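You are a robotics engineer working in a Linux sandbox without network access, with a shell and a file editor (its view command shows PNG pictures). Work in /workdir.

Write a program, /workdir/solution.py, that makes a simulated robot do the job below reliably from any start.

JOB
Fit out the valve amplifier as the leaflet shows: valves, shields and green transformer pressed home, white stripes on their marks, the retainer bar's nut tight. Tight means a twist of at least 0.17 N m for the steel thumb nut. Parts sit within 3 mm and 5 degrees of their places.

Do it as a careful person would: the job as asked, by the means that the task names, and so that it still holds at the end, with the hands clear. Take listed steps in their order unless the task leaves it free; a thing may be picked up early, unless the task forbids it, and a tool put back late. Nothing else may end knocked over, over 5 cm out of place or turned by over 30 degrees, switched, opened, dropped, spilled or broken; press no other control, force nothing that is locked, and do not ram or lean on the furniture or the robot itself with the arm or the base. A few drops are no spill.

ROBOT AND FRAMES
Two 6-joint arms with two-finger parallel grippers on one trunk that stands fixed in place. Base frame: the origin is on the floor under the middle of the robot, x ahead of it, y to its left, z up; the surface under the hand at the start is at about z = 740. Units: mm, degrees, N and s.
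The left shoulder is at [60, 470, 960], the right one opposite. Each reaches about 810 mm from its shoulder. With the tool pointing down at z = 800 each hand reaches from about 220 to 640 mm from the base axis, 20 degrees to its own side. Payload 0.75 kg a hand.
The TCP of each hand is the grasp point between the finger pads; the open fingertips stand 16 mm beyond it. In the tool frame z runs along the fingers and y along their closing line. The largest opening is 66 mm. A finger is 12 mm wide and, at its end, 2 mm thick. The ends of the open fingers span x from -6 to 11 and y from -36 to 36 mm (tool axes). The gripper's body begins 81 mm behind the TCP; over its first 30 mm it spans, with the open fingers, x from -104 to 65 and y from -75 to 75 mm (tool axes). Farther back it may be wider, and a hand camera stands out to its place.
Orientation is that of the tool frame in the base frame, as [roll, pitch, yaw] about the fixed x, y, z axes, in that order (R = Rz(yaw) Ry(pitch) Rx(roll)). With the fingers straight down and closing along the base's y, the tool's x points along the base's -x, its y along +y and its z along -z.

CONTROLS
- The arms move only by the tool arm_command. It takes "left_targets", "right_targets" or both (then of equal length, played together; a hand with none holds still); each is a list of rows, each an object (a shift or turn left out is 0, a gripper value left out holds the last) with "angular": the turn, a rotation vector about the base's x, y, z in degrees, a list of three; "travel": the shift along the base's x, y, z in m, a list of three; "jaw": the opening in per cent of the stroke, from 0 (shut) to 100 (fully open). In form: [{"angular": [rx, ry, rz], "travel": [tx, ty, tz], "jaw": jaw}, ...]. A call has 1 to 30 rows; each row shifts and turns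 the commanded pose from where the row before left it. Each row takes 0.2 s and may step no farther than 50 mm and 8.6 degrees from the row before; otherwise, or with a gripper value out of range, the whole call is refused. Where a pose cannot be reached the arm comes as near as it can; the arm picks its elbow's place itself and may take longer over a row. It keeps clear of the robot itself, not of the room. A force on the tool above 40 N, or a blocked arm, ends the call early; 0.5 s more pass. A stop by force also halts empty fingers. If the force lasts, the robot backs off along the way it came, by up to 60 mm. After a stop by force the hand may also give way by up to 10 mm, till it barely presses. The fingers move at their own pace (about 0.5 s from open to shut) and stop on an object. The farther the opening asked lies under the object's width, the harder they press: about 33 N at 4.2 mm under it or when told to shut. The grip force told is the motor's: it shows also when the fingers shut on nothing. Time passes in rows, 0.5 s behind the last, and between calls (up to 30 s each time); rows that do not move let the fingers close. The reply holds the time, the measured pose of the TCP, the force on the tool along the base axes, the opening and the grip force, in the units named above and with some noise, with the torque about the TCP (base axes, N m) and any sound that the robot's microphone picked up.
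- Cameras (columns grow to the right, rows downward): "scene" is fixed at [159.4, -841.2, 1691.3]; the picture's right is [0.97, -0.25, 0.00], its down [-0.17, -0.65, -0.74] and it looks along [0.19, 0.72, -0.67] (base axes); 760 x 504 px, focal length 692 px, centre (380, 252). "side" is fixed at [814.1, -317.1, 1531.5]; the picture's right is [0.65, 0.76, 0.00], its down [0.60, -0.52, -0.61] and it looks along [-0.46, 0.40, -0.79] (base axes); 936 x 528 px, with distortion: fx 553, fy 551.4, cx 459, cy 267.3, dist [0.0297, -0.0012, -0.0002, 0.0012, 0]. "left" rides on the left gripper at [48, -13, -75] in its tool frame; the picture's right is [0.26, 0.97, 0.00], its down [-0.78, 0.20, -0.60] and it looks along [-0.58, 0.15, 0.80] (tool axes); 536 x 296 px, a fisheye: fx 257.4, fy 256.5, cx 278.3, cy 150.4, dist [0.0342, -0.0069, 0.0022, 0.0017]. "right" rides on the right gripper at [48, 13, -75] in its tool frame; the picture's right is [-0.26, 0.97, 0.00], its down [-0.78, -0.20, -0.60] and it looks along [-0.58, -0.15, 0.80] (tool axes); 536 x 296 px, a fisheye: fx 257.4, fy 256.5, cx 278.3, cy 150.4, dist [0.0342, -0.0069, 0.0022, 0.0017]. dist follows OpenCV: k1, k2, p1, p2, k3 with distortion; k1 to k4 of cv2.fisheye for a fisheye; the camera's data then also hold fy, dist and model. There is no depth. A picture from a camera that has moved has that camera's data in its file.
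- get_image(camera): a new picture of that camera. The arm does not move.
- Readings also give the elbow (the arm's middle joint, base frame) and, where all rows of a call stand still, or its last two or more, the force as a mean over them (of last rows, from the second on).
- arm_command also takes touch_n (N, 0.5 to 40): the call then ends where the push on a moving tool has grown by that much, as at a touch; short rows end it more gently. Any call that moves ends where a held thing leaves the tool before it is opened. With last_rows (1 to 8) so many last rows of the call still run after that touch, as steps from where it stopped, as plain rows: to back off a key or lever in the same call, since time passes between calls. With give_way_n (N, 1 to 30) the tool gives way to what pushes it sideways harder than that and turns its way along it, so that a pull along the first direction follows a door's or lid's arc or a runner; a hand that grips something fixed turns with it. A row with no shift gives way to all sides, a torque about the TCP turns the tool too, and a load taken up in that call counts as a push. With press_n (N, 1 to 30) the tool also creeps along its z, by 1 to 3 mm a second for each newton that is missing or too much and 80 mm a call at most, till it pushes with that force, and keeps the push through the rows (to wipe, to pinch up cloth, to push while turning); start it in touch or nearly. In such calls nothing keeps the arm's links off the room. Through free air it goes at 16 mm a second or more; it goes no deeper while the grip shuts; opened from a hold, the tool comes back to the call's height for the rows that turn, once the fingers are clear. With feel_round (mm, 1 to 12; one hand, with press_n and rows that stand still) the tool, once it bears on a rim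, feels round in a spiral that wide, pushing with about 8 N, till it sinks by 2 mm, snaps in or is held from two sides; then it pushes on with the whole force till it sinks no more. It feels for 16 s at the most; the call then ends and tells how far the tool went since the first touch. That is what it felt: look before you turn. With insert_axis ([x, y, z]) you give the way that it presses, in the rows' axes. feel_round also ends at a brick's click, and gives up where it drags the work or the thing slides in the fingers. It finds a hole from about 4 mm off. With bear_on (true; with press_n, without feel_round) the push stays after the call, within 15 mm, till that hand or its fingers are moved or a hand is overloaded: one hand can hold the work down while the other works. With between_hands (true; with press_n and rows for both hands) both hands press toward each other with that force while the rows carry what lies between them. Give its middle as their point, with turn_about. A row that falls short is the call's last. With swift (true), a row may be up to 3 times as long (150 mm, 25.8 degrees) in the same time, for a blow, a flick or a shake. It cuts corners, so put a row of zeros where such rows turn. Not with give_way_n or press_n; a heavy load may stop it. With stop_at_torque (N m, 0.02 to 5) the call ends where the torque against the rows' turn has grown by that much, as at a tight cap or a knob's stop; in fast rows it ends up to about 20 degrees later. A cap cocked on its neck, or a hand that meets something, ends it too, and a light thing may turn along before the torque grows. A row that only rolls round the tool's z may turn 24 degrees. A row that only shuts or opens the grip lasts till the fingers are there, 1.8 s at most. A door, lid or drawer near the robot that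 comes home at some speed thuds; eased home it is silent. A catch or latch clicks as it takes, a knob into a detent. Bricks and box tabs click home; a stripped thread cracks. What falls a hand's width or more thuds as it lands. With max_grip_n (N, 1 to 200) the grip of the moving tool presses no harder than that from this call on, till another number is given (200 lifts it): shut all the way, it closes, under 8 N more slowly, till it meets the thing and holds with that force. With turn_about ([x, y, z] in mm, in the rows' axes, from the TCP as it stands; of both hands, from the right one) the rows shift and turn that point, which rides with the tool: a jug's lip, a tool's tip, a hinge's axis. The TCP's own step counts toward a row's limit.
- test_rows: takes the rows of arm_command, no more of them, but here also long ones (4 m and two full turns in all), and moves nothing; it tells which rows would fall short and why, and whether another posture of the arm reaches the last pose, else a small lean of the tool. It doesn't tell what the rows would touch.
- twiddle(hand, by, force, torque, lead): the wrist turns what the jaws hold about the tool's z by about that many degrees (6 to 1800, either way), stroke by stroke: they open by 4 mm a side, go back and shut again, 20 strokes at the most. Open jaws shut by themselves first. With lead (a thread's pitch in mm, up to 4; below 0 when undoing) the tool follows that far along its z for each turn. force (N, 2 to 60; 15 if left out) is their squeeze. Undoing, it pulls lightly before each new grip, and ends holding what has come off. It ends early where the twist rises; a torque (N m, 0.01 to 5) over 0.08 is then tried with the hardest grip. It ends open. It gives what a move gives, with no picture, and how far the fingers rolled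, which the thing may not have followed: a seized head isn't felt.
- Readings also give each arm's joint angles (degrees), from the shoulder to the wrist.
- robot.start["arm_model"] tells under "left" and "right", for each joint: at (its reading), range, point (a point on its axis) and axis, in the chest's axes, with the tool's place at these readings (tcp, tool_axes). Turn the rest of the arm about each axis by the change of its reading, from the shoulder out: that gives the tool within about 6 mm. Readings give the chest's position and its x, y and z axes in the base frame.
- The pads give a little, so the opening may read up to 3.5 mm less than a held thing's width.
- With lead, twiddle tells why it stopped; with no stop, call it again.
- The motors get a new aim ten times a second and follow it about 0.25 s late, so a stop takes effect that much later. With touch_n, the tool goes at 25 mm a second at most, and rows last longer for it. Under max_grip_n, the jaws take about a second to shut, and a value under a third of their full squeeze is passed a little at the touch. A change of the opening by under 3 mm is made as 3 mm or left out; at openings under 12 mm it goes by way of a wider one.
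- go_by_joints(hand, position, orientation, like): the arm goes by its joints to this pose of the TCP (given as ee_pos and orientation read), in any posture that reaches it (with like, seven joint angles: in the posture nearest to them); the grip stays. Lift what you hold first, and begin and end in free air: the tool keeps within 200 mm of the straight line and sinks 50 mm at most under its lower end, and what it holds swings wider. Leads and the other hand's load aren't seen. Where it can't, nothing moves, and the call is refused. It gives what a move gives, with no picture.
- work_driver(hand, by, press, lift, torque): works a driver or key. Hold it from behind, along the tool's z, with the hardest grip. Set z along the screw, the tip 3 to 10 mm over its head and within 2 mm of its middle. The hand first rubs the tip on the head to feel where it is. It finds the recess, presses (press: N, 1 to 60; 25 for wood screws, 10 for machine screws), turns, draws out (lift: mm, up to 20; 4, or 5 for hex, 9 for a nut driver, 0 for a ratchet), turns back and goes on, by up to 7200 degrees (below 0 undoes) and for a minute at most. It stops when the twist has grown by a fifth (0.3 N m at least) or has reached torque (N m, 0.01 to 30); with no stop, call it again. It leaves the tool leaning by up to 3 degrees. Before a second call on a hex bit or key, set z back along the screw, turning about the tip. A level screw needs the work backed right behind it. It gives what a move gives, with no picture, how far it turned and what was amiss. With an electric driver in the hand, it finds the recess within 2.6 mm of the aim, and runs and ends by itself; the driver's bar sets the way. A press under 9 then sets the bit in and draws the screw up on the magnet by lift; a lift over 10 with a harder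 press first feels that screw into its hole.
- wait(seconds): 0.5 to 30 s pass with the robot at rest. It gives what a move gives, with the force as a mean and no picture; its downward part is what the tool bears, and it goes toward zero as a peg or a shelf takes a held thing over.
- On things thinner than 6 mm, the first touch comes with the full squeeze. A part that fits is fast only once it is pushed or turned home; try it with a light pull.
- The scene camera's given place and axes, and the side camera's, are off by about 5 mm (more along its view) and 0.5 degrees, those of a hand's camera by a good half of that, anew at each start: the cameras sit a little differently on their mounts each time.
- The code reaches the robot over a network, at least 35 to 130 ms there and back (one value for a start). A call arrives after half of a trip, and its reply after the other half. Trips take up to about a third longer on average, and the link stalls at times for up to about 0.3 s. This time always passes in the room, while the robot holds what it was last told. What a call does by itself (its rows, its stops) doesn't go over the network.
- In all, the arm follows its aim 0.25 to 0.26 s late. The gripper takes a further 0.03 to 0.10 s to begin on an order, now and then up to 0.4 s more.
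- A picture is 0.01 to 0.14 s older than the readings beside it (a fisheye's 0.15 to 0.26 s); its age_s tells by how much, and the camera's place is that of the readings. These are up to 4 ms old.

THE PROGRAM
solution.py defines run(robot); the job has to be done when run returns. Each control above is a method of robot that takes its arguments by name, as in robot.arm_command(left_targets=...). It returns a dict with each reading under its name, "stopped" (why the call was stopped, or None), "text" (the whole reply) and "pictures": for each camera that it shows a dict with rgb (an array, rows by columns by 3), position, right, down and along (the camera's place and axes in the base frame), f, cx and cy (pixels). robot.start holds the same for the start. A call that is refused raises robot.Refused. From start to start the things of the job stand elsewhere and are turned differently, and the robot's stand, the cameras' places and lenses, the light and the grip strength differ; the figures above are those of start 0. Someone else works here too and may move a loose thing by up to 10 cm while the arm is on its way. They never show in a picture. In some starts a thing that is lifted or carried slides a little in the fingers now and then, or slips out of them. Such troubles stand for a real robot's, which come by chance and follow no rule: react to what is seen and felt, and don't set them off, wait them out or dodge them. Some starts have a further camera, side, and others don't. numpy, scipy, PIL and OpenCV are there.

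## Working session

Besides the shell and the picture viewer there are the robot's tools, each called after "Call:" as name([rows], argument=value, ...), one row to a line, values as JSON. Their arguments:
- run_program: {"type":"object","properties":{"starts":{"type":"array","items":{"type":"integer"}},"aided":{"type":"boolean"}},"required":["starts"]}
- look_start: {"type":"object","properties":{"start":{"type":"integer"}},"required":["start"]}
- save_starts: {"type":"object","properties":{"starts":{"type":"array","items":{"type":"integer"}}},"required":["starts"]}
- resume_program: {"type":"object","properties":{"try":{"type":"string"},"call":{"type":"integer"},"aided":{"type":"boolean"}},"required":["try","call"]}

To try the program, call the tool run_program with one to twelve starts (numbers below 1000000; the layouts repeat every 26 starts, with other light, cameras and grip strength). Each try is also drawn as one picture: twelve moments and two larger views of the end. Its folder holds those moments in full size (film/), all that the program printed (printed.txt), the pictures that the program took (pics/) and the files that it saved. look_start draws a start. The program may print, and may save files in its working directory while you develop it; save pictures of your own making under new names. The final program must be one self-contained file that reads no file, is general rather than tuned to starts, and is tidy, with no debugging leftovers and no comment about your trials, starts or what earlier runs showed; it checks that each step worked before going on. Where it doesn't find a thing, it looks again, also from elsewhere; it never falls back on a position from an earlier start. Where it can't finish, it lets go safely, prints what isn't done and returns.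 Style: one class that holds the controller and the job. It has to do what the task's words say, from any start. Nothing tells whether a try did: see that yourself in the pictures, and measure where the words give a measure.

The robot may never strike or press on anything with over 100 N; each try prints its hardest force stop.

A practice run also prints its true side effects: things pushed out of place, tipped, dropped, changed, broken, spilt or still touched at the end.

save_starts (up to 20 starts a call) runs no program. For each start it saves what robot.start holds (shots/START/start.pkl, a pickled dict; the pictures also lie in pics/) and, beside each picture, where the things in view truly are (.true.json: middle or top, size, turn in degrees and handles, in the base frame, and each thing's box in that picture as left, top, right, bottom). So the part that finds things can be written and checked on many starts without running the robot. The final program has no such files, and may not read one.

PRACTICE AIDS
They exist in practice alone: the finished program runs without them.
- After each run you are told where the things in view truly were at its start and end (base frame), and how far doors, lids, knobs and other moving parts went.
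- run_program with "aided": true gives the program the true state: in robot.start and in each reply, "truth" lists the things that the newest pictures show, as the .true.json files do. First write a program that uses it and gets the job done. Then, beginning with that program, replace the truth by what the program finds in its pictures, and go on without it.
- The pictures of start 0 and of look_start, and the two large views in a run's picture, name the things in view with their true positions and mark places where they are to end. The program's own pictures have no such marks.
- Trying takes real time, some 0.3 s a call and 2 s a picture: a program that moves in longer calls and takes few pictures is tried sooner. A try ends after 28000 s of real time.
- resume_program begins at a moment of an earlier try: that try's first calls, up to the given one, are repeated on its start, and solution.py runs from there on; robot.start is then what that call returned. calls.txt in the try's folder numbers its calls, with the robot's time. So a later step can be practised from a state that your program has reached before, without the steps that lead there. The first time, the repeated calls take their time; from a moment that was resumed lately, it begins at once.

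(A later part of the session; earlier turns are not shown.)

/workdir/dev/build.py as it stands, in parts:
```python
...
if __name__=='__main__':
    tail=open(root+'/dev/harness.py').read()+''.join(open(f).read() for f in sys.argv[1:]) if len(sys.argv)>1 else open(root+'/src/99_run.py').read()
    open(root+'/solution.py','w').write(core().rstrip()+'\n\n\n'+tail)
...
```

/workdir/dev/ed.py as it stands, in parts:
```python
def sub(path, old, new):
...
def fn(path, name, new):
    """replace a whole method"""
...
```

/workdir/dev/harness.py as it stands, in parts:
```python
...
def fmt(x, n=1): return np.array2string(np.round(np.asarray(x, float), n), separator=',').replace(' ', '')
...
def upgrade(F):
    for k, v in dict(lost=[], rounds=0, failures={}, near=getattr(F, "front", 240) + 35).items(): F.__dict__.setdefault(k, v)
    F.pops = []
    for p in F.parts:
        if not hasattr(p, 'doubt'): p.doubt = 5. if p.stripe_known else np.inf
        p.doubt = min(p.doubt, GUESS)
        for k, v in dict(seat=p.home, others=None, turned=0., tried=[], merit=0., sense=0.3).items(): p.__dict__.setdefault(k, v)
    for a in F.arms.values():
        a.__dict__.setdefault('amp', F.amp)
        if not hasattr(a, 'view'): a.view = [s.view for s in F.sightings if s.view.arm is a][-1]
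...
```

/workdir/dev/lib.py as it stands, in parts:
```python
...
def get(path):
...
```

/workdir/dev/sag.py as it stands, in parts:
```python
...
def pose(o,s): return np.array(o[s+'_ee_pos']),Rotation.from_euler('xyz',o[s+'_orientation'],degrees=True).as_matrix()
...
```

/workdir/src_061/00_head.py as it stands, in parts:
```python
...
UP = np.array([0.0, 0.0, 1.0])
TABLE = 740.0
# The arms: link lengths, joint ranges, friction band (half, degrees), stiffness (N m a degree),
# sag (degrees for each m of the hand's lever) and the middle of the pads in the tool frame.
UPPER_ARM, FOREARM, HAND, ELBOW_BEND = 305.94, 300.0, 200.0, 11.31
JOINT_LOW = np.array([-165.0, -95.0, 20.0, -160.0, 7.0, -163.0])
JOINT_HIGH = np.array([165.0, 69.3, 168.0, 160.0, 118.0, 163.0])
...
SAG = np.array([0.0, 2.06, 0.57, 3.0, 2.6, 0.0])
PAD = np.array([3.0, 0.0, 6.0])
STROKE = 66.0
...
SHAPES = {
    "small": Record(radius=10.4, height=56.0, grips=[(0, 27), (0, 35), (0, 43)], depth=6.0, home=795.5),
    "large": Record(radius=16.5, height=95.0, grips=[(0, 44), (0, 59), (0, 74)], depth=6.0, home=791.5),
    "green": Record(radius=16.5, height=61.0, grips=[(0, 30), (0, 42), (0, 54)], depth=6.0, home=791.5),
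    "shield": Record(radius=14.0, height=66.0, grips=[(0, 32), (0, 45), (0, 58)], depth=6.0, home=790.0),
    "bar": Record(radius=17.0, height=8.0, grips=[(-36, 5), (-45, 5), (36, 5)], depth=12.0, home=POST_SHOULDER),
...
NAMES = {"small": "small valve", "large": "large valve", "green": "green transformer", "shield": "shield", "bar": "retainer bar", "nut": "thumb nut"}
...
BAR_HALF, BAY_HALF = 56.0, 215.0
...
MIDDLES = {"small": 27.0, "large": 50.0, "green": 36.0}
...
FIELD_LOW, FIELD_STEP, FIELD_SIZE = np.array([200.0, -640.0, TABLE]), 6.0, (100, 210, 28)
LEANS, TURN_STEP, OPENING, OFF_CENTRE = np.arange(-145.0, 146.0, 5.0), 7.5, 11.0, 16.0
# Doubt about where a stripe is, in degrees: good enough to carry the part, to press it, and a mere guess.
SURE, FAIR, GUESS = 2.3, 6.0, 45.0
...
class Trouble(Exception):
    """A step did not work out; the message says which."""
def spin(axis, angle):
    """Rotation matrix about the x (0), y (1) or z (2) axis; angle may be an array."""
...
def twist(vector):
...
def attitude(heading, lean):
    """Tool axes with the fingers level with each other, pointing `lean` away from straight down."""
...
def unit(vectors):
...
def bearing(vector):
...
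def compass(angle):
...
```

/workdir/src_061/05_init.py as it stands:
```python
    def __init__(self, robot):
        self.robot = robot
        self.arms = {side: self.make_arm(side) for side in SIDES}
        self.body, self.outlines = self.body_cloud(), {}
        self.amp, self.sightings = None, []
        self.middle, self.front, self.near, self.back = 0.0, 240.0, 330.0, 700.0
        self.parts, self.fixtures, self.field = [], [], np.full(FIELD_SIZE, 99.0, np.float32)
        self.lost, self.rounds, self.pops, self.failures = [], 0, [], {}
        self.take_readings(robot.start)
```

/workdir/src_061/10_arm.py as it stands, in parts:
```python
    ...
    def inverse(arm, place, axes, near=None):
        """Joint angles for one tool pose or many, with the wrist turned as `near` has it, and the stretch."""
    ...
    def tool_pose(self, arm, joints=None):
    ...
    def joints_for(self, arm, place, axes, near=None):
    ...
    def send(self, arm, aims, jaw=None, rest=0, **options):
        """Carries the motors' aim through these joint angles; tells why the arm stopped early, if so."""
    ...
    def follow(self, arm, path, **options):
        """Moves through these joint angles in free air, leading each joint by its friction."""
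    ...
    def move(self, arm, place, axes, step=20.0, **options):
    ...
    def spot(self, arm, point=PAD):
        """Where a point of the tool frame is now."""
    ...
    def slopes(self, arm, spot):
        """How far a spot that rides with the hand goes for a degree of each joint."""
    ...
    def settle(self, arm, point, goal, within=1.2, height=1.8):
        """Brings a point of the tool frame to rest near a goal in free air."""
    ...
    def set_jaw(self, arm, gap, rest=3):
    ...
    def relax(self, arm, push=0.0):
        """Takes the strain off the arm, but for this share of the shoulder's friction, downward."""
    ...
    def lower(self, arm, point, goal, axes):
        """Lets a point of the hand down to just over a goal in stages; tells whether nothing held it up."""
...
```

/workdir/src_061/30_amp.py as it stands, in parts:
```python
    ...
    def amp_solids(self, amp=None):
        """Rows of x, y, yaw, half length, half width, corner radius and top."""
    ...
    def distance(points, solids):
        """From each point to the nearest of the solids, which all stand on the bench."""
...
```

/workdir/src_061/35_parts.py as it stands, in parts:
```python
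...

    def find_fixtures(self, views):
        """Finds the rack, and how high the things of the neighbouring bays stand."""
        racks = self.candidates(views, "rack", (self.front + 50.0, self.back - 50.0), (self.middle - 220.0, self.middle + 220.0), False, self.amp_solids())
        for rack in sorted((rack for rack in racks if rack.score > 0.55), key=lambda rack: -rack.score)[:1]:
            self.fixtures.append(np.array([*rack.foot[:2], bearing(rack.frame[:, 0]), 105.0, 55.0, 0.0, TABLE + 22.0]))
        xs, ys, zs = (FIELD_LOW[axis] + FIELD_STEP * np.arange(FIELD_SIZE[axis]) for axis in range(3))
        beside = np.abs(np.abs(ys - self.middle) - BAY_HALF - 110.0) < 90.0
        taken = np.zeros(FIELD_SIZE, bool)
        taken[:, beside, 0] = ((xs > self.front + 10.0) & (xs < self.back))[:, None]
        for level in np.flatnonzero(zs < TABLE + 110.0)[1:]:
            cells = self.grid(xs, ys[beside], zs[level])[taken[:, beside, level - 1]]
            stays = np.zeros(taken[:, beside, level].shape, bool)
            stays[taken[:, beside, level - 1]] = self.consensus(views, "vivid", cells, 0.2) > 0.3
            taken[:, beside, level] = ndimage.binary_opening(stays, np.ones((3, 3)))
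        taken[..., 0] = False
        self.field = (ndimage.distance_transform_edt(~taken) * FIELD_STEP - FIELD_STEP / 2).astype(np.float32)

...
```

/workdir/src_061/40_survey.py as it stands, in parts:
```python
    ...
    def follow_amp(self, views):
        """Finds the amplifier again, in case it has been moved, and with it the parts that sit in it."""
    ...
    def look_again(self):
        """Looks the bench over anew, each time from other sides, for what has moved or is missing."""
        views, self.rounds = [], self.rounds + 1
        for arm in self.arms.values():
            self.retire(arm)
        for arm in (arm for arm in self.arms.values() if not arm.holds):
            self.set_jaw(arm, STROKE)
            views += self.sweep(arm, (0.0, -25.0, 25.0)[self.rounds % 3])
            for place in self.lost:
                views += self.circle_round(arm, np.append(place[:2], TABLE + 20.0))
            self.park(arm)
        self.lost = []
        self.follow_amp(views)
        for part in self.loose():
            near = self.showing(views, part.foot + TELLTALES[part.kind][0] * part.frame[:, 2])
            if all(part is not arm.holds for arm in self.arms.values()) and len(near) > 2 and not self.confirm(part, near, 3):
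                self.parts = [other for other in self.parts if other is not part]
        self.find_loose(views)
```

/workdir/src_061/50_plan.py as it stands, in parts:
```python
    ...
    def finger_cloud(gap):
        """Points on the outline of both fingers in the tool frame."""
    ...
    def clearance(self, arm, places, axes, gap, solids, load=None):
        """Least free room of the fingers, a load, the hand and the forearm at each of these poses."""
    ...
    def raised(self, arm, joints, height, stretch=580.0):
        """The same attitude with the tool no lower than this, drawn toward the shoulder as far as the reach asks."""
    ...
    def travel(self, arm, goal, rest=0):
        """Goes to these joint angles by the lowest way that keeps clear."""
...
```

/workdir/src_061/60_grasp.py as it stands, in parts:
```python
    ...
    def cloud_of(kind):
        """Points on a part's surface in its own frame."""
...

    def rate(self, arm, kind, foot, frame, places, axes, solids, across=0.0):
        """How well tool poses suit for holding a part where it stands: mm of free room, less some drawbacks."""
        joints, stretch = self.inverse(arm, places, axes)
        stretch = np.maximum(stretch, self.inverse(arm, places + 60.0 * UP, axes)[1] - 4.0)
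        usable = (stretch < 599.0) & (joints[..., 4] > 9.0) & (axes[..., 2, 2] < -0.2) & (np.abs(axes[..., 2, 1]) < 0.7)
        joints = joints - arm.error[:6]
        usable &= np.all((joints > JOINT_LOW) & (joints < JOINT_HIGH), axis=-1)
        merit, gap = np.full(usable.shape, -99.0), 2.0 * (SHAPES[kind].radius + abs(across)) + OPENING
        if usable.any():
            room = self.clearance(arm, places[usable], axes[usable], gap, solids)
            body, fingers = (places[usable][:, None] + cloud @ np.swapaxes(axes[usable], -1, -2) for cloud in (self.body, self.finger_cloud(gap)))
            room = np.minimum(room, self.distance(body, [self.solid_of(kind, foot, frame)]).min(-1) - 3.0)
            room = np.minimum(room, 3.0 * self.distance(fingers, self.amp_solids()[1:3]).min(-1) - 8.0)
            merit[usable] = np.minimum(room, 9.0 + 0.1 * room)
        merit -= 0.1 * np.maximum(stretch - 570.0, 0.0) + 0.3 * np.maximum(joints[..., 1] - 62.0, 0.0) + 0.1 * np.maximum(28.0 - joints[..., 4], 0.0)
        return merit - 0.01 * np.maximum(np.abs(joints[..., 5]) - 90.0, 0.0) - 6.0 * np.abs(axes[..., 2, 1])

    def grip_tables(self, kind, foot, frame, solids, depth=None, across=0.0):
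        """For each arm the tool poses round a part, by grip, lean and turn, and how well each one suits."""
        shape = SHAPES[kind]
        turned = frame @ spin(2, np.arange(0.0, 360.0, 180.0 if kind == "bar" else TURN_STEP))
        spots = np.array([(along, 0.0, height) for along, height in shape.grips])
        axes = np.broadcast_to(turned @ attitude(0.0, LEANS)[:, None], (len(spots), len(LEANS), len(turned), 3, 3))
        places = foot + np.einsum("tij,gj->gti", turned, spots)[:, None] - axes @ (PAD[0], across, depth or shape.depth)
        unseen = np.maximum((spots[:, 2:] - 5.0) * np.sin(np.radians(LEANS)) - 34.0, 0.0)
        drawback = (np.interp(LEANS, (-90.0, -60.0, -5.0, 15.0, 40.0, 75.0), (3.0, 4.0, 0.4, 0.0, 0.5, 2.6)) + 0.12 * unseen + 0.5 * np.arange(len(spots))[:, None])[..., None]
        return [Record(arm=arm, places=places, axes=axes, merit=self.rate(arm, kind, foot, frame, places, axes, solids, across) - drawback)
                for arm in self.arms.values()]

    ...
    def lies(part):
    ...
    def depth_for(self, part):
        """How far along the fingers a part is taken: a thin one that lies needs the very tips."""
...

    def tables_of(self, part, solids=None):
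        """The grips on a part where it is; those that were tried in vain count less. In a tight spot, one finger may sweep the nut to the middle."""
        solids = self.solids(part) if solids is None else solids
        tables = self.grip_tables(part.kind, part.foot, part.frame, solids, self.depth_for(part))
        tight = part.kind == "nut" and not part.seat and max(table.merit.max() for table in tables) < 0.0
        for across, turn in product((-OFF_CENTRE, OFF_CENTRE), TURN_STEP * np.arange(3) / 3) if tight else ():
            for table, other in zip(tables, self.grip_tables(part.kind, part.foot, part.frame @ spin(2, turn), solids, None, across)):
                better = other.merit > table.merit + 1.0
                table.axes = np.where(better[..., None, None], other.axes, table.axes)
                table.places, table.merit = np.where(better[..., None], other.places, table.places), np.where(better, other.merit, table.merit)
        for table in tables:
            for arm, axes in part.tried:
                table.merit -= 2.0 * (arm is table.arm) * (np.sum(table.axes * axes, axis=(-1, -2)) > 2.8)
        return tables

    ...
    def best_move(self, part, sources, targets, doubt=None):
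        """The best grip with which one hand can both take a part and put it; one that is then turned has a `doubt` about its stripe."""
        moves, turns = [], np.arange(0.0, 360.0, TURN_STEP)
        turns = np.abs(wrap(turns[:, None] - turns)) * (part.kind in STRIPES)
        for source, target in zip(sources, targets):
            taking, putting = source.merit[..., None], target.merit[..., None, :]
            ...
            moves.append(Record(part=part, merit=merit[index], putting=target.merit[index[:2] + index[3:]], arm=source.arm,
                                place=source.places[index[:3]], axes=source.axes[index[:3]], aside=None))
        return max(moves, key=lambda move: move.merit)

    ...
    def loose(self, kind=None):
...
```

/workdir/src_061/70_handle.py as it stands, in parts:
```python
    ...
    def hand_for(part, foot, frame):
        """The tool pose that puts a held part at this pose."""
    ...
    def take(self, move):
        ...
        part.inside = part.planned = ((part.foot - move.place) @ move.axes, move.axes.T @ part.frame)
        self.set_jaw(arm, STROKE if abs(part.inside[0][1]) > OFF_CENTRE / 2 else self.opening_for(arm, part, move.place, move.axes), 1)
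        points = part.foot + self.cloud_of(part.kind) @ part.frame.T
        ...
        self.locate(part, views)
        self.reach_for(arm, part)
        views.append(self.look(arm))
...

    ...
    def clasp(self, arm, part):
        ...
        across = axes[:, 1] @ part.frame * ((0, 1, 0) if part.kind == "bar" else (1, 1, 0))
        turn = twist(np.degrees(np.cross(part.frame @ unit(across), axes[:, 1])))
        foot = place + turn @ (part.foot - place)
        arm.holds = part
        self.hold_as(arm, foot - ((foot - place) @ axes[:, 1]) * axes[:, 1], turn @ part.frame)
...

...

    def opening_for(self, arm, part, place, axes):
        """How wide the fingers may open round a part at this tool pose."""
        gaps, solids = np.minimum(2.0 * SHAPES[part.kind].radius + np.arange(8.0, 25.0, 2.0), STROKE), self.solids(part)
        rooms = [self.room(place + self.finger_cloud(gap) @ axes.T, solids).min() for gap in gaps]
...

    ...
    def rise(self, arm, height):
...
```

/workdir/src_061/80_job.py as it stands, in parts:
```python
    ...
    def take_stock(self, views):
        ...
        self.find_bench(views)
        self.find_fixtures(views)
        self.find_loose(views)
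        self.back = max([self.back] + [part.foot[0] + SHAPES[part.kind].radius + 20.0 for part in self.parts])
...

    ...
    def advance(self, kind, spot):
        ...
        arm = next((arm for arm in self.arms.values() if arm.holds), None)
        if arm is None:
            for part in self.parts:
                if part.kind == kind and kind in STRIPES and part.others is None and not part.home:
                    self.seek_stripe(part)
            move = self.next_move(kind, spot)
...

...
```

```bash
cd /workdir/dev; export PYTHONPATH=$PYTHONPATH:.; cat build.py ed.py; sed -n 220,252p harness.py; cat > ../src/65_slide.py <<'E'

    # ---------------------------------------------------------------- sliding the amplifier or the rack out of the way

    def best_grip(self, part, solids):
        return max(table.merit.max() for table in self.tables_of(part, solids))

    def push_pose(self, arm, thing, spot, inward, shift, others):
        """The best pose from which the shut fingertips can push a spot on a thing's side by this shift."""
        turn, lean, gap = (way.ravel() for way in np.meshgrid(np.arange(-30.0, 31.0, 15.0), np.arange(10.0, 56.0, 5.0), np.arange(8.0, 33.0, 6.0)))
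        axes = attitude(bearing(spot - arm.shoulder) + turn, lean)
        places = spot - gap[:, None] * inward - axes @ TIP
        ends = places + shift + 0.5 * gap[:, None] * unit(shift)
        joints, stretch = self.inverse(arm, np.stack([places, ends]), axes)
        room = np.minimum(self.clearance(arm, places, axes, 0.0, self.solids()), self.clearance(arm, ends, axes, 0.0, others))
        merit = np.minimum(room, 6.0) - 0.1 * np.maximum(stretch.max(0) - 560.0, 0.0) - 0.05 * gap - 0.02 * np.abs(turn)
        merit[np.any((stretch > 590.0) | np.any((joints < JOINT_LOW) | (joints > JOINT_HIGH), axis=-1), axis=0)] = -99.0
        best = merit.argmax()
        fingers = places[best] + self.finger_cloud(0.0) @ axes[best].T + np.arange(45.0)[:, None, None] * unit(shift)
        run_up = np.argmax(self.distance(fingers, [thing]).min(1) < 1.0)
        return Record(arm=arm, merit=merit[best], place=places[best], axes=axes[best], shift=shift + run_up * unit(shift))

    def pushes(self, thing, heavy):
        """Pushes on the sides of a thing that a hand has room for, with how they move it; a heavy one takes the swing of the whole arm."""
        frame, half = spin(2, thing[2]), np.append(thing[3:5], 0.0)
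        middle, solids = np.append(thing[:2], thing[6] - 14.0), self.solids()
        others = solids[self.distance(np.insert(solids[:, :2], 2, TABLE, axis=1), [thing]) > 0.0]
        rim = np.vstack([np.linspace((1, -1, 0), (1, 1, 0), 15) @ spin(2, side) for side in (0.0, 90.0, 180.0, 270.0)]) * half @ frame.T
        for arm, side, along in product(self.arms.values(), (0.0, 90.0, 180.0, 270.0), (-0.5, -0.25, 0.0, 0.25, 0.5)):
            lever, inward = frame @ (half * (spin(2, side) @ (1.0, along, 0.0))), -frame @ compass(side)
            swing = unit(np.cross(UP, middle + lever - arm.shoulder))
            shift = AMP_SLIDE * np.sign(swing @ inward) * swing if heavy else RACK_SLIDE * inward
            square, gyration = np.cross(UP, lever), half @ half / 4.0
            drift = shift - square * (square @ shift) / (gyration + lever @ lever)
            turn = np.degrees(square @ drift / gyration)
            outline = np.append(thing[:2], TABLE + 12.0) + drift + rim @ spin(2, turn).T
            in_bay = np.abs(outline[:, 1] - self.middle).max() < BAY_HALF + 35.0 and outline[:, 0].min() > self.front
            if unit(shift) @ inward > 0.6 and in_bay and self.room(outline, others).min() > 0.0:
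                push = self.push_pose(arm, thing, middle + lever, inward, shift, others)
                push.middle, push.drift, push.turn, push.heavy = middle, drift, turn, heavy
                yield push

    def best_push(self, part):
        """For a part that the amplifier or the rack keeps the hands from: the push that frees it best, if one does."""
        now, amp, rack, pushes = self.best_grip(part, self.solids(*self.loose())), self.amp, self.rack.copy(), []
        for thing, heavy in ((self.amp_solids()[0], True), (rack, False)) if now < -4.0 else ():
            start, count = self.slid.setdefault(heavy, (thing[:2], 0))
            pushes += [push for push in self.pushes(thing, heavy) if push.merit > 0.0 and count < 3 and np.linalg.norm((push.middle + push.drift)[:2] - start) < 42.0]
        for push in pushes:
            self.displace(push)
            push.merit = min(self.best_grip(part, self.solids(*self.loose())), 4.0) + 0.3 * push.merit
            self.amp, self.rack[:] = amp, rack
        return max((push for push in pushes if push.merit > max(now + 5.0, -6.0)), key=lambda push: push.merit, default=None)

    def displace(self, push):
        if push.heavy:
            self.amp = (self.amp[0] + push.drift, spin(2, push.turn) @ self.amp[1])
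        else:
            self.rack[:3] += (*push.drift[:2], push.turn)

    def slide(self, push):
        """Pushes the amplifier or the rack a little way with the shut fingertips; a new look at the bench has to follow."""
        arm, axes, way = push.arm, push.axes, unit(push.shift)
        start, count = self.slid[push.heavy]
        self.slid[push.heavy] = (start, count + 1)
        self.set_jaw(arm, 0.0)
        self.come_down(arm, TIP, push.place, axes, push.middle[2] + 55.0, "the spot to push")
        self.lost.append(push.middle)
        goal = push.place + axes @ TIP + push.shift
        self.move(arm, push.place + push.shift, axes, 5.0, rest=2)
        for _ in range(16 * push.heavy):
            here = self.spot(arm, TIP)
            swing = np.eye(6)[0] * 8.0 / (self.slopes(arm, here)[:, 0] @ way)
            if (goal - here) @ way < 2.0 or self.send(arm, [arm.aim + swing / 2.0, arm.aim + swing], rest=2):
                break
        self.relax(arm)
        self.move(arm, self.tool_pose(arm)[0] - 8.0 * way, self.tool_pose(arm)[1], 6.0, rest=1)
        self.rise(arm, push.middle[2] + 70.0)
E
python3 - <<'E'
from ed import *
sub('src/00_head.py','PAD = np.array([3.0, 0.0, 6.0])','PAD, TIP = np.array([3.0, 0.0, 6.0]), np.array([4.0, 0.0, 16.0])')
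sub('src/00_head.py','and the middle of the pads in the tool frame.',"and the middle of the pads and of the tips in the tool frame.")
sub('src/00_head.py','# Doubt about where a stripe is','# How far the amplifier and the rack are pushed when they keep the hands from a part.\nAMP_SLIDE, RACK_SLIDE = 24.0, 40.0\n# Doubt about where a stripe is')
sub('src/05_init.py','''        self.parts, self.fixtures, self.field = [], [], np.full(FIELD_SIZE, 99.0, np.float32)
''','''        self.rack, self.slid = np.array([0.0, 0.0, 0.0, 105.0, 55.0, 0.0, TABLE + 22.0]), {}
        self.parts, self.fixtures, self.field = [], [self.rack], np.full(FIELD_SIZE, 99.0, np.float32)
''')
sub('src/35_parts.py','''    def find_fixtures(self, views):
        """Finds the rack, and how high the things of the neighbouring bays stand."""
''','''    def find_rack(self, views):
''')
sub('src/35_parts.py','''            self.fixtures.append(np.array([*rack.foot[:2], bearing(rack.frame[:, 0]), 105.0, 55.0, 0.0, TABLE + 22.0]))
''','''            self.rack[:3] = (*rack.foot[:2], bearing(rack.frame[:, 0]))

    def find_neighbours(self, views):
        """Finds how high the things of the neighbouring bays stand."""
''')
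sub('src/80_job.py','        self.find_fixtures(views)\n','        self.find_rack(views)\n        self.find_neighbours(views)\n')
sub('src/40_survey.py','''        self.follow_amp(views)
        for part in self.loose():''','''        self.follow_amp(views)
        self.find_rack(views)
        for part in self.loose():''')
sub('src/80_job.py','''        if arm is None:
            for part in self.parts:''','''        if arm is None:
            for push in filter(None, map(self.best_push, self.loose())):
                return self.slide(push)
            for part in self.parts:''')
fn('src/70_handle.py','reach_for','''    def come_down(self, arm, point, place, axes, height, target):
        """Brings the hand down to a tool pose from this height, steering a point of it."""
        above = self.raised(arm, self.joints_for(arm, place, axes), height, 602.0)[0]
        self.travel(arm, self.joints_for(arm, above, axes), rest=1)
        self.settle(arm, point, above + axes @ point, 2.0, 8.0)
        if not self.lower(arm, point, place + axes @ point, axes):
            raise Trouble(f"the fingers met something over {target}")
        self.settle(arm, point, place + axes @ point, 1.5, 2.5)

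    def reach_for(self, arm, part):
        """Brings the open fingers down on both sides of a part."""
        pad = np.array([PAD[0], 0.0, self.depth_for(part)])
        self.come_down(arm, pad, *self.hand_for(part, part.foot, part.frame), part.solid[6] + 28.0, f"a {NAMES[part.kind]}")
''')
sub('src/70_handle.py','self.set_jaw(arm, STROKE if abs(part.inside[0][1]) > OFF_CENTRE / 2 else self.opening_for(arm, part, move.place, move.axes), 1)','self.set_jaw(arm, self.opening_for(arm, part, move.place, move.axes, move.spare), 1)')
sub('src/70_handle.py','''    def opening_for(self, arm, part, place, axes):
        """How wide the fingers may open round a part at this tool pose."""
        gaps, solids = np.minimum(2.0 * SHAPES[part.kind].radius + np.arange(8.0, 25.0, 2.0), STROKE), self.solids(part)''','''    def opening_for(self, arm, part, place, axes, spare=0.0):
        """How wide the fingers may open round a part at this tool pose, each with this much to spare."""
        gaps, solids = np.minimum(2.0 * (SHAPES[part.kind].radius + spare) + np.arange(8.0, 25.0, 2.0), STROKE), self.solids(part)''')
sub('src/70_handle.py','''        turn = twist(np.degrees(np.cross(part.frame @ unit(across), axes[:, 1])))
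        foot = place + turn @ (part.foot - place)
''','''        normal, pad = np.cross(part.frame @ unit(across), axes[:, 1]), place + axes @ (PAD[0], 0.0, self.depth_for(part))
        turn = twist(np.degrees(np.arcsin(min(np.linalg.norm(normal), 1.0))) * unit(normal))
        foot = pad + turn @ (part.foot - pad)
''')
sub('src/60_grasp.py','def rate(self, arm, kind, foot, frame, places, axes, solids, across=0.0):','def rate(self, arm, kind, foot, frame, places, axes, solids, spare=0.0):')
sub('src/60_grasp.py','2.0 * (SHAPES[kind].radius + abs(across)) + OPENING','2.0 * (SHAPES[kind].radius + spare) + OPENING')
sub('src/60_grasp.py','''    def grip_tables(self, kind, foot, frame, solids, depth=None, across=0.0):
        """For each arm the tool poses round a part, by grip, lean and turn, and how well each one suits."""
        shape = SHAPES[kind]
''','''    def grip_tables(self, kind, foot, frame, solids, depth=None, across=0.0, skew=0.0):
        """For each arm the tool poses round a part, by grip, lean and turn, and how well each one suits; they may be off its middle or askew."""
        shape = SHAPES[kind]
        spare = abs(across) + shape.radius * abs(skew) / 35.0
''')
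sub('src/60_grasp.py','np.broadcast_to(turned @ attitude(0.0, LEANS)[:, None],','np.broadcast_to(spin(2, skew) @ turned @ attitude(0.0, LEANS)[:, None],')
sub('src/60_grasp.py','''        return [Record(arm=arm, places=places, axes=axes, merit=self.rate(arm, kind, foot, frame, places, axes, solids, across) - drawback)
                for arm in self.arms.values()]''','''        return [Record(arm=arm, places=places, axes=axes, spare=np.full(places.shape[:-1], spare),
                       merit=self.rate(arm, kind, foot, frame, places, axes, solids, spare) - drawback) for arm in self.arms.values()]''')
fn('src/60_grasp.py','tables_of','''    def odd_grips(self, part, solids):
        """More tables for a tight spot: one finger may sweep the nut to the middle, and both may swing a lying part square."""
        if part.kind == "nut":
            for across, turn in product((-OFF_CENTRE, OFF_CENTRE), TURN_STEP * np.arange(3) / 3):
                yield self.grip_tables(part.kind, part.foot, part.frame @ spin(2, turn), solids, None, across)
        elif self.lies(part):
            body = self.cloud_of(part.kind) @ part.frame.T - MIDDLES[part.kind] * part.frame[:, 2]
            for skew in SKEWS / SHAPES[part.kind].radius:
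                if self.distance(part.foot + MIDDLES[part.kind] * part.frame[:, 2] + body @ spin(2, skew).T, solids).min() > 0.0:
                    yield self.grip_tables(part.kind, part.foot, part.frame, solids, self.depth_for(part), 0.0, skew)

    def tables_of(self, part, solids=None):
        """The grips on a part where it is; those that were tried in vain count less."""
        solids = self.solids(part) if solids is None else solids
        tables = self.grip_tables(part.kind, part.foot, part.frame, solids, self.depth_for(part))
        for others in self.odd_grips(part, solids) if not part.seat and max(table.merit.max() for table in tables) < 0.0 else ():
            for table, other in zip(tables, others):
                better = other.merit > table.merit + 1.0
                table.axes, table.places = np.where(better[..., None, None], other.axes, table.axes), np.where(better[..., None], other.places, table.places)
                table.spare, table.merit = np.where(better, other.spare, table.spare), np.where(better, other.merit, table.merit)
        for table in tables:
            for arm, axes in part.tried:
                table.merit -= 2.0 * (arm is table.arm) * (np.sum(table.axes * axes, axis=(-1, -2)) > 2.8)
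        return tables
''')
sub('src/60_grasp.py','axes=source.axes[index[:3]], aside=None))','axes=source.axes[index[:3]], spare=source.spare[index[:3]], aside=None))')
sub('src/00_head.py','# How far the amplifier and the rack','# The skews with which a lying part may be taken, times its radius.\nSKEWS = np.array([-200.0, 200.0, -400.0, 400.0])\n# How far the amplifier and the rack')
sub('dev/harness.py',"    F.pops = []\n","    F.pops = []\n    if not hasattr(F, 'rack'):\n        F.slid = {}; F.rack = next((r for r in F.fixtures if r[3] == 105), np.array([0., 0, 0, 105, 55, 0, 762]))\n")
E
cat > t62.py <<'E'
from lib import *
def pp(F,p):
    print('  push',p.arm.side,'heavy',p.heavy,'merit %.1f'%p.merit,'tip',fmt(p.place+p.axes@TIP),'lean %.0f head %.0f'%(np.degrees(np.arccos(-p.axes[2,2])),bearing(p.axes[:,2])),'shift',fmt(p.shift),'drift',fmt(p.drift),'turn %.1f'%p.turn)
for m in ('m0','m8'):
    F,d=get(f'/workdir/runs/064_start32/{m}.pkl'); upgrade(F); print(m,F.middle)
    for th,h in ((F.amp_solids()[0],True),(F.rack,False)):
        for p in F.pushes(th,h):
            if p.merit>-6: pp(F,p)
    for part in F.loose():
        t=time.time(); now=F.best_grip(part,F.solids(*F.loose())); p=F.best_push(part); print(part.kind,fmt(part.foot),'%.1f'%now,'%.1fs'%(time.time()-t))
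        if p: pp(F,p)
E
python3 t62.py
```

```text
import glob,sys,os
root=os.path.dirname(os.path.abspath(__file__))+'/..'
def core(): return ''.join(open(f).read() for f in sorted(glob.glob(root+'/src/[0-8]*.py')))
if __name__=='__main__':
    tail=open(root+'/dev/harness.py').read()+''.join(open(f).read() for f in sys.argv[1:]) if len(sys.argv)>1 else open(root+'/src/99_run.py').read()
    open(root+'/solution.py','w').write(core().rstrip()+'\n\n\n'+tail)
    compile(open(root+'/solution.py').read(),'solution.py','exec')
def sub(path, old, new):
    path='/workdir/'+path; s=open(path).read(); assert s.count(old)==1, (path, s.count(old), old); open(path,'w').write(s.replace(old,new,1))
def fn(path, name, new):
    """replace a whole method"""
    import re
    path='/workdir/'+path; s=open(path).read()
    m=re.search(r'^(    @staticmethod\n)?    def '+name+r'\(.*?(?=^    def |^    @static|^    # ---|\Z)', s, re.S|re.M); assert m, name
    tail='\n' if m.end()<len(s) and new.strip() else ''
    open(path,'w').write(s[:m.start()]+(new.strip('\n')+'\n' if new.strip() else '')+tail+s[m.end():])
    hook('regrip', lambda F, r, st, arm, foot, frame, angle: f'{angle:.0f} gap {arm.gap}')
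    hook('aim_over', lambda F, r, st, arm, point, goal: fmt(F.spot(arm, point) - goal))
    hook('seek', lambda F, r, st, arm, point, goal, *a: f'{r} {fmt(F.spot(arm, point) - goal)}')
    hook('land', lambda F, r, st, arm, point, goal, *a: f'{r} {fmt((F.spot(arm, point) - goal) @ spin(2, bearing(F.tool_pose(arm)[1][:, 1]) - 90))}')
    hook('hop', lambda F, r, st, arm, point, goal, *a: f'{r} {fmt(F.spot(arm, point) - goal)}')
    hook('lower', lambda F, r, st, arm, point, goal, *a: not r and f'{r} {fmt(F.spot(arm, point) - goal)}')
    hook('press', lambda F, r, st, arm, goal: f'{bool(arm.holds.home)} {fmt(F.spot(arm, arm.holds.inside[0]) - goal)} turn {F.turn_of(arm, arm.holds, F.home_pose(arm.holds.kind, arm.holds.seat, arm.amp)[1]):.1f} from {st:.1f}', lambda F, arm, goal: F.turn_of(arm, arm.holds, F.home_pose(arm.holds.kind, arm.holds.seat, arm.amp)[1]))
    def sw(F, r, st, arm, foot, frame, angle, **k):
        m = f'{angle:.1f} turn {F.turn_of(arm, arm.holds, frame):.1f} off {fmt(F.spot(arm, arm.holds.inside[0]) - foot)} Tz {F.reply[arm.side + "_torque"][2]:.2f}'
        if arm.holds.kind == 'nut' and F.robot.truth and Log.nut:
            F.robot.get_image(camera='side'); m += ' ' + ' '.join(f"{t['name'][:9]} {fmt(t['centre'], 0)} {t['yaw']}" for t in F.robot.truth if t['name'][:5] in ('steel', 'retai') or 'valve ampl' in t['name']) + ' large ' + str([t['centre'][2] for t in F.robot.truth if 'large' in t['name']])
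        return m
    hook('swivel', sw)
    def pre(F, kind, spot):
        if sum(F.failures.values()) > Log.cap: raise RuntimeError('cap')
        dump(F, f'm{Log.k}', views=Log.views); Log.views = []; Log.k += 1
    def state(F, r, st, kind, spot):
        return 'state ' + ' '.join(f"{t['name'][:2] + t['name'].split()[-1][:2]}:{t['centre'][2]:.0f}" + (f"/{t['yaw']:.0f}" if t['name'][:2] in ('la', 'gr', 're') or 'ampl' in t['name'] else '') + (f"~{t['tilt']}" if t['tilt'] else '') for t in F.robot.truth or [] if t['centre'][2] > 815 and t['name'][:5] in ('large', 'small', 'green', 'valve', 'retai', 'steel'))
    hook('advance', state, pre)
    hook('look_again', lambda F, r, st: ' '.join(f'{p.kind}{fmt(p.foot, 0)}{p.score:.2f}' for p in F.loose()))
    hook('take_stock', lambda F, r, st, views: ' '.join(f'{p.kind}{fmt(p.foot, 0)}{p.score:.2f}' for p in F.loose()))
    def sm(F, r, st, part):
        Log.views[-1].held = (part.kind, Log.fit.foot, Log.fit.frame); a = [t['yaw'] for t in F.robot.truth or [] if 'ampl' in t['name']]; q = tdir(F, part)
        return f'{r:.1f} fit {Log.fit.share:.2f} true {wrap(q[0] + 90 - a[0]) if a and q else None}'
    hook('stripe_miss', sm)
    hook('follow_amp', lambda F, r, st, views: f'{fmt(F.amp[0])} {bearing(F.amp[1][:, 0]):.1f} share {Log.sight.share:.2f} true ' + str([(t['centre'], t['yaw']) for t in F.robot.truth or [] if 'ampl' in t['name']]))
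    hook('lookout', lambda F, r, st, part: f'{part.kind} {r.arm.side} score {r.score:.2f}')
    sus = Fitter.suspect
    Fitter.suspect = staticmethod(lambda parts: (print('   SUSPECTS', [(p.kind, p.seat) for p in parts]), sus(parts)))
    hook('stroke', lambda F, r, st, arm, foot, frame, angle: r and f'STOP {F.reply["stopped"]} turned {wrap(F.turn_of(arm, arm.holds, frame) - st):.0f} ' + sw(F, r, st, arm, foot, frame, angle), lambda F, arm, foot, frame, angle: F.turn_of(arm, arm.holds, frame))
def tdir(F, p):
    q = sorted([t for t in F.robot.truth or [] if NAMES[p.kind].split()[0] in t['name']], key=lambda t: np.linalg.norm(t['centre'] - p.foot - 30 * UP))
    return q and (wrap(q[0]['yaw'] - 90), q[0]['tilt'])
m0 45.32588246155902
  push left heavy True merit 4.4 tip [501.3,9.2,776.] lean 25 head -30 shift [26.7,27.,-0.] drift [7.9,19.3,-0.] turn 4.5
  push left heavy True merit 4.1 tip [519.8,10.7,776.] lean 35 head -13 shift [28.2,29.8,-0.] drift [5.5,18.4,-0.] turn 5.6
  push left heavy True merit 3.8 tip [538.4,12.1,776.] lean 35 head -12 shift [27.5,30.4,-0.] drift [3.3,16.8,0.] turn 6.6
  push left heavy True merit -0.3 tip [557.,13.6,776.] lean 40 head -11 shift [21.7,24.9,-0.] drift [1.6,14.6,0.] turn 7.4
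  push left heavy True merit -3.7 tip [555.,271.7,776.] lean 30 head -38 shift [-9.6,-23.1,0.] drift [-6.6,-22.8,0.] turn 1.3
  push left heavy True merit -3.4 tip [536.5,270.2,776.] lean 25 head -24 shift [-9.6,-22.,0.] drift [-3.9,-22.5,0.] turn 2.9
  push left heavy True merit 2.0 tip [517.4,274.7,776.] lean 30 head -10 shift [-13.3,-29.1,0.] drift [-1.4,-21.2,0.] turn 4.4
  push left heavy True merit 4.5 tip [498.9,273.2,776.] lean 15 head -26 shift [-12.5,-26.2,0.] drift [0.6,-18.9,0.] turn 5.7
  push left heavy True merit 0.7 tip [480.8,265.8,776.] lean 10 head 3 shift [-11.2,-22.3,0.] drift [1.9,-16.,0.] turn 6.7
  push left heavy True merit 5.3 tip [434.8,198.,776.] lean 25 head -35 shift [18.9,27.1,-0.] drift [5.3,6.4,0.] turn -9.7
  push left heavy True merit 5.3 tip [437.,170.2,776.] lean 25 head -37 shift [20.,26.2,-0.] drift [11.,6.5,0.] turn -9.4
  push left heavy True merit 5.3 tip [439.2,142.4,776.] lean 25 head -40 shift [20.4,24.6,-0.] drift [16.1,9.,0.] turn -7.3
  push left heavy True merit 5.3 tip [441.4,114.5,776.] lean 25 head -42 shift [21.4,23.8,-0.] drift [18.3,12.9,0.] turn -3.9
  push left heavy True merit 5.3 tip [443.7,86.7,776.] lean 25 head -44 shift [22.2,23.1,-0.] drift [17.5,16.3,0.] turn -0.8
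  push right heavy True merit 5.0 tip [500.3,21.1,776.] lean 30 head 64 shift [-26.4,23.,0.] drift [-2.5,11.9,0.] turn -7.8
  push right heavy True merit 5.3 tip [518.9,22.6,776.] lean 35 head 48 shift [-26.,23.5,0.] drift [-3.7,14.9,0.] turn -7.2
  push right heavy True merit 5.3 tip [537.4,24.1,776.] lean 40 head 47 shift [-26.3,24.6,0.] drift [-5.7,17.4,0.] turn -6.1
  push right heavy True merit 5.3 tip [556.,25.6,776.] lean 45 head 46 shift [-25.8,25.1,0.] drift [-8.1,19.,0.] turn -4.7
  push right heavy True merit 5.3 tip [574.6,27.1,776.] lean 50 head 45 shift [-25.4,25.5,0.] drift [-10.7,19.6,0.] turn -3.3
  push left heavy False merit -0.2 tip [418.8,-22.3,748.] lean 25 head -53 shift [39.6,-6.,0.] drift [36.5,-13.1,0.] turn -4.1
  push left heavy False merit -3.8 tip [416.8,-35.9,748.] lean 30 head -54 shift [40.5,-6.1,0.] drift [38.5,-9.8,0.] turn -2.1
  push left heavy False merit -5.4 tip [391.,-45.9,748.] lean 35 head -25 shift [65.3,-9.9,0.] drift [39.6,-6.,0.] turn -0.0
  push right heavy False merit -0.2 tip [418.8,-22.3,748.] lean 15 head 81 shift [40.5,-6.1,0.] drift [36.5,-13.1,0.] turn -4.1
  push right heavy False merit -5.8 tip [416.8,-35.9,748.] lean 10 head 35 shift [39.6,-6.,0.] drift [38.5,-9.8,0.] turn -2.1
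  push right heavy False merit -2.9 tip [391.,-45.9,748.] lean 45 head 34 shift [66.2,-10.,0.] drift [39.6,-6.,0.] turn -0.0
bar [340.9,-127.6,750.3] 10.0 0.0s
green [448.4,-85.5,751.3] 10.5 0.8s
large [313.4,38.2,739.6] 11.0 1.4s
large [647.6,58.5,739.6] -9.1 2.6s
  push right heavy True merit 4.0 tip [574.6,27.1,776.] lean 50 head 45 shift [-25.4,25.5,0.] drift [-10.7,19.6,0.] turn -3.3
shield [403.6,71.4,739.3] 11.5 1.0s
shield [351.3,180.7,738.8] 11.5 1.1s
shield [370.1,256.4,739.4] 11.5 0.9s
small [379.3,-140.4,749.] 6.7 0.2s
small [583.6,-8.1,752.4] -23.5 2.2s
small [377.2,-5.6,750.8] 7.0 0.4s
nut [362.2,22.1,738.8] 10.0 0.4s
m8 45.32588246155902
  push left heavy True merit -1.5 tip [500.3,21.1,776.] lean 35 head -15 shift [16.9,17.1,-0.] drift [7.9,19.3,-0.] turn 4.5
  push left heavy True merit -4.0 tip [555.,271.7,776.] lean 25 head -53 shift [-9.2,-22.2,0.] drift [-6.6,-22.8,0.] turn 1.3
  push left heavy True merit -3.7 tip [536.5,270.2,776.] lean 20 head -39 shift [-9.6,-22.,0.] drift [-3.9,-22.5,0.] turn 2.9
  push left heavy True merit 0.8 tip [517.9,268.7,776.] lean 30 head -25 shift [-10.4,-22.7,0.] drift [-1.4,-21.2,0.] turn 4.4
  push left heavy True merit 4.5 tip [498.9,273.2,776.] lean 15 head -26 shift [-12.5,-26.2,0.] drift [0.6,-18.9,0.] turn 5.7
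  push left heavy True merit 0.7 tip [480.8,265.8,776.] lean 10 head 3 shift [-11.2,-22.3,0.] drift [1.9,-16.,0.] turn 6.7
  push left heavy True merit 5.3 tip [434.8,198.,776.] lean 25 head -35 shift [18.9,27.1,-0.] drift [5.3,6.4,0.] turn -9.7
  push left heavy True merit 5.3 tip [437.,170.2,776.] lean 25 head -37 shift [20.,26.2,-0.] drift [11.,6.5,0.] turn -9.4
  push left heavy True merit 5.0 tip [433.2,141.9,776.] lean 25 head -40 shift [26.2,31.5,-0.] drift [16.1,9.,0.] turn -7.3
  push left heavy True merit 5.3 tip [441.4,114.5,776.] lean 25 head -42 shift [21.4,23.8,-0.] drift [18.3,12.9,0.] turn -3.9
  push left heavy True merit 5.3 tip [443.7,86.7,776.] lean 25 head -44 shift [22.2,23.1,-0.] drift [17.5,16.3,0.] turn -0.8
  push right heavy True merit 5.3 tip [500.3,21.1,776.] lean 30 head 49 shift [-25.7,22.3,0.] drift [-2.5,11.9,0.] turn -7.8
  push right heavy True merit 5.3 tip [518.9,22.6,776.] lean 35 head 48 shift [-26.,23.5,0.] drift [-3.7,14.9,0.] turn -7.2
  push right heavy True merit 5.3 tip [537.4,24.1,776.] lean 40 head 47 shift [-26.3,24.6,0.] drift [-5.7,17.4,0.] turn -6.1
  push right heavy True merit 5.3 tip [556.,25.6,776.] lean 50 head 46 shift [-25.8,25.1,0.] drift [-8.1,19.,0.] turn -4.7
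  push right heavy True merit 5.0 tip [574.6,27.1,776.] lean 55 head 60 shift [-25.4,25.5,0.] drift [-10.7,19.6,0.] turn -3.3
  push left heavy False merit 4.1 tip [401.,-19.6,748.] lean 30 head -23 shift [59.3,-9.,0.] drift [36.5,-13.1,0.] turn -4.1
  push left heavy False merit 4.7 tip [410.8,-35.,748.] lean 25 head -39 shift [46.5,-7.,0.] drift [38.5,-9.8,0.] turn -2.1
  push left heavy False merit 5.0 tip [408.8,-48.6,748.] lean 30 head -40 shift [47.5,-7.2,0.] drift [39.6,-6.,0.] turn -0.0
  push left heavy False merit -5.9 tip [484.,3.8,748.] lean 40 head -18 shift [-6.,-39.6,0.] drift [8.1,-29.7,0.] turn 12.9
  push right heavy False merit 5.3 tip [412.9,-21.4,748.] lean 25 head 51 shift [45.5,-6.9,0.] drift [36.5,-13.1,0.] turn -4.1
  push right heavy False merit 5.3 tip [410.8,-35.,748.] lean 25 head 50 shift [45.5,-6.9,0.] drift [38.5,-9.8,0.] turn -2.1
  push right heavy False merit 5.3 tip [408.8,-48.6,748.] lean 25 head 49 shift [45.5,-6.9,0.] drift [39.6,-6.,0.] turn -0.0
  push right heavy False merit 2.0 tip [659.9,-100.4,748.] lean 40 head 33 shift [-43.5,6.6,0.] drift [-38.5,9.8,0.] turn -2.1
  push right heavy False merit 1.1 tip [661.9,-86.8,748.] lean 40 head 34 shift [-44.5,6.7,0.] drift [-39.6,6.,0.] turn 0.0
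  push right heavy False merit -2.0 tip [658.,-72.3,748.] lean 45 head 50 shift [-40.5,6.1,0.] drift [-39.6,2.,0.] turn 2.1
  push right heavy False merit -4.3 tip [666.,-59.6,748.] lean 45 head 36 shift [-43.5,6.6,0.] drift [-38.7,-1.8,0.] turn 4.1
  push right heavy False merit -4.9 tip [591.4,11.9,748.] lean 45 head 41 shift [-6.4,-42.5,0.] drift [-16.5,-26.,0.] turn -12.9
  push right heavy False merit 1.0 tip [565.4,15.8,748.] lean 40 head 57 shift [-6.6,-43.5,0.] drift [-13.3,-34.6,0.] turn -8.3
  push right heavy False merit 3.4 tip [539.4,19.7,748.] lean 35 head 44 shift [-7.8,-51.4,0.] drift [-6.,-39.6,0.] turn -0.0
  push right heavy False merit 3.7 tip [513.5,23.6,748.] lean 35 head 61 shift [-7.8,-51.4,0.] drift [2.5,-37.,0.] turn 8.3
  push right heavy False merit 2.4 tip [486.6,21.6,748.] lean 30 head 78 shift [-7.3,-48.5,0.] drift [8.1,-29.7,0.] turn 12.9
bar [340.9,-127.6,750.3] 10.0 0.0s
large [645.7,59.2,739.9] -19.2 4.1s
shield [403.6,71.4,739.3] 11.5 1.1s
shield [351.3,180.7,738.8] 11.5 1.1s
shield [370.1,256.4,739.4] 11.5 1.1s
small [583.6,-8.1,752.4] -23.5 3.7s
  push right heavy False merit -1.3 tip [565.4,15.8,748.] lean 40 head 57 shift [-6.6,-43.5,0.] drift [-13.3,-34.6,0.] turn -8.3
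nut [362.2,22.1,738.8] 10.0 0.4s
```

```bash
cd /workdir; ls; ls src; wc -l src/*; ls runs | tail -20
```

```text
dev
pics
runs
shots
solution.py
solution_061.py
src
src_047
src_052
src_053
src_054
src_061
start0
00_head.py
05_init.py
10_arm.py
20_see.py
30_amp.py
35_parts.py
40_survey.py
50_plan.py
60_grasp.py
65_slide.py
70_handle.py
75_fit.py
80_job.py
99_run.py
   161 src/00_head.py
    11 src/05_init.py
   346 src/10_arm.py
   170 src/20_see.py
   207 src/30_amp.py
   260 src/35_parts.py
   122 src/40_survey.py
    95 src/50_plan.py
   230 src/60_grasp.py
    77 src/65_slide.py
   296 src/70_handle.py
   235 src/75_fit.py
   102 src/80_job.py
     2 src/99_run.py
  2314 total
061_start113
061_start114
061_start115
061_start116
062_start117
062_start118
062_start119
062_start120
062_start121
062_start122
062_start123
062_start124
062_start125
062_start126
062_start127
062_start128
063_start6
064_start32
064_start58
064_start6
```

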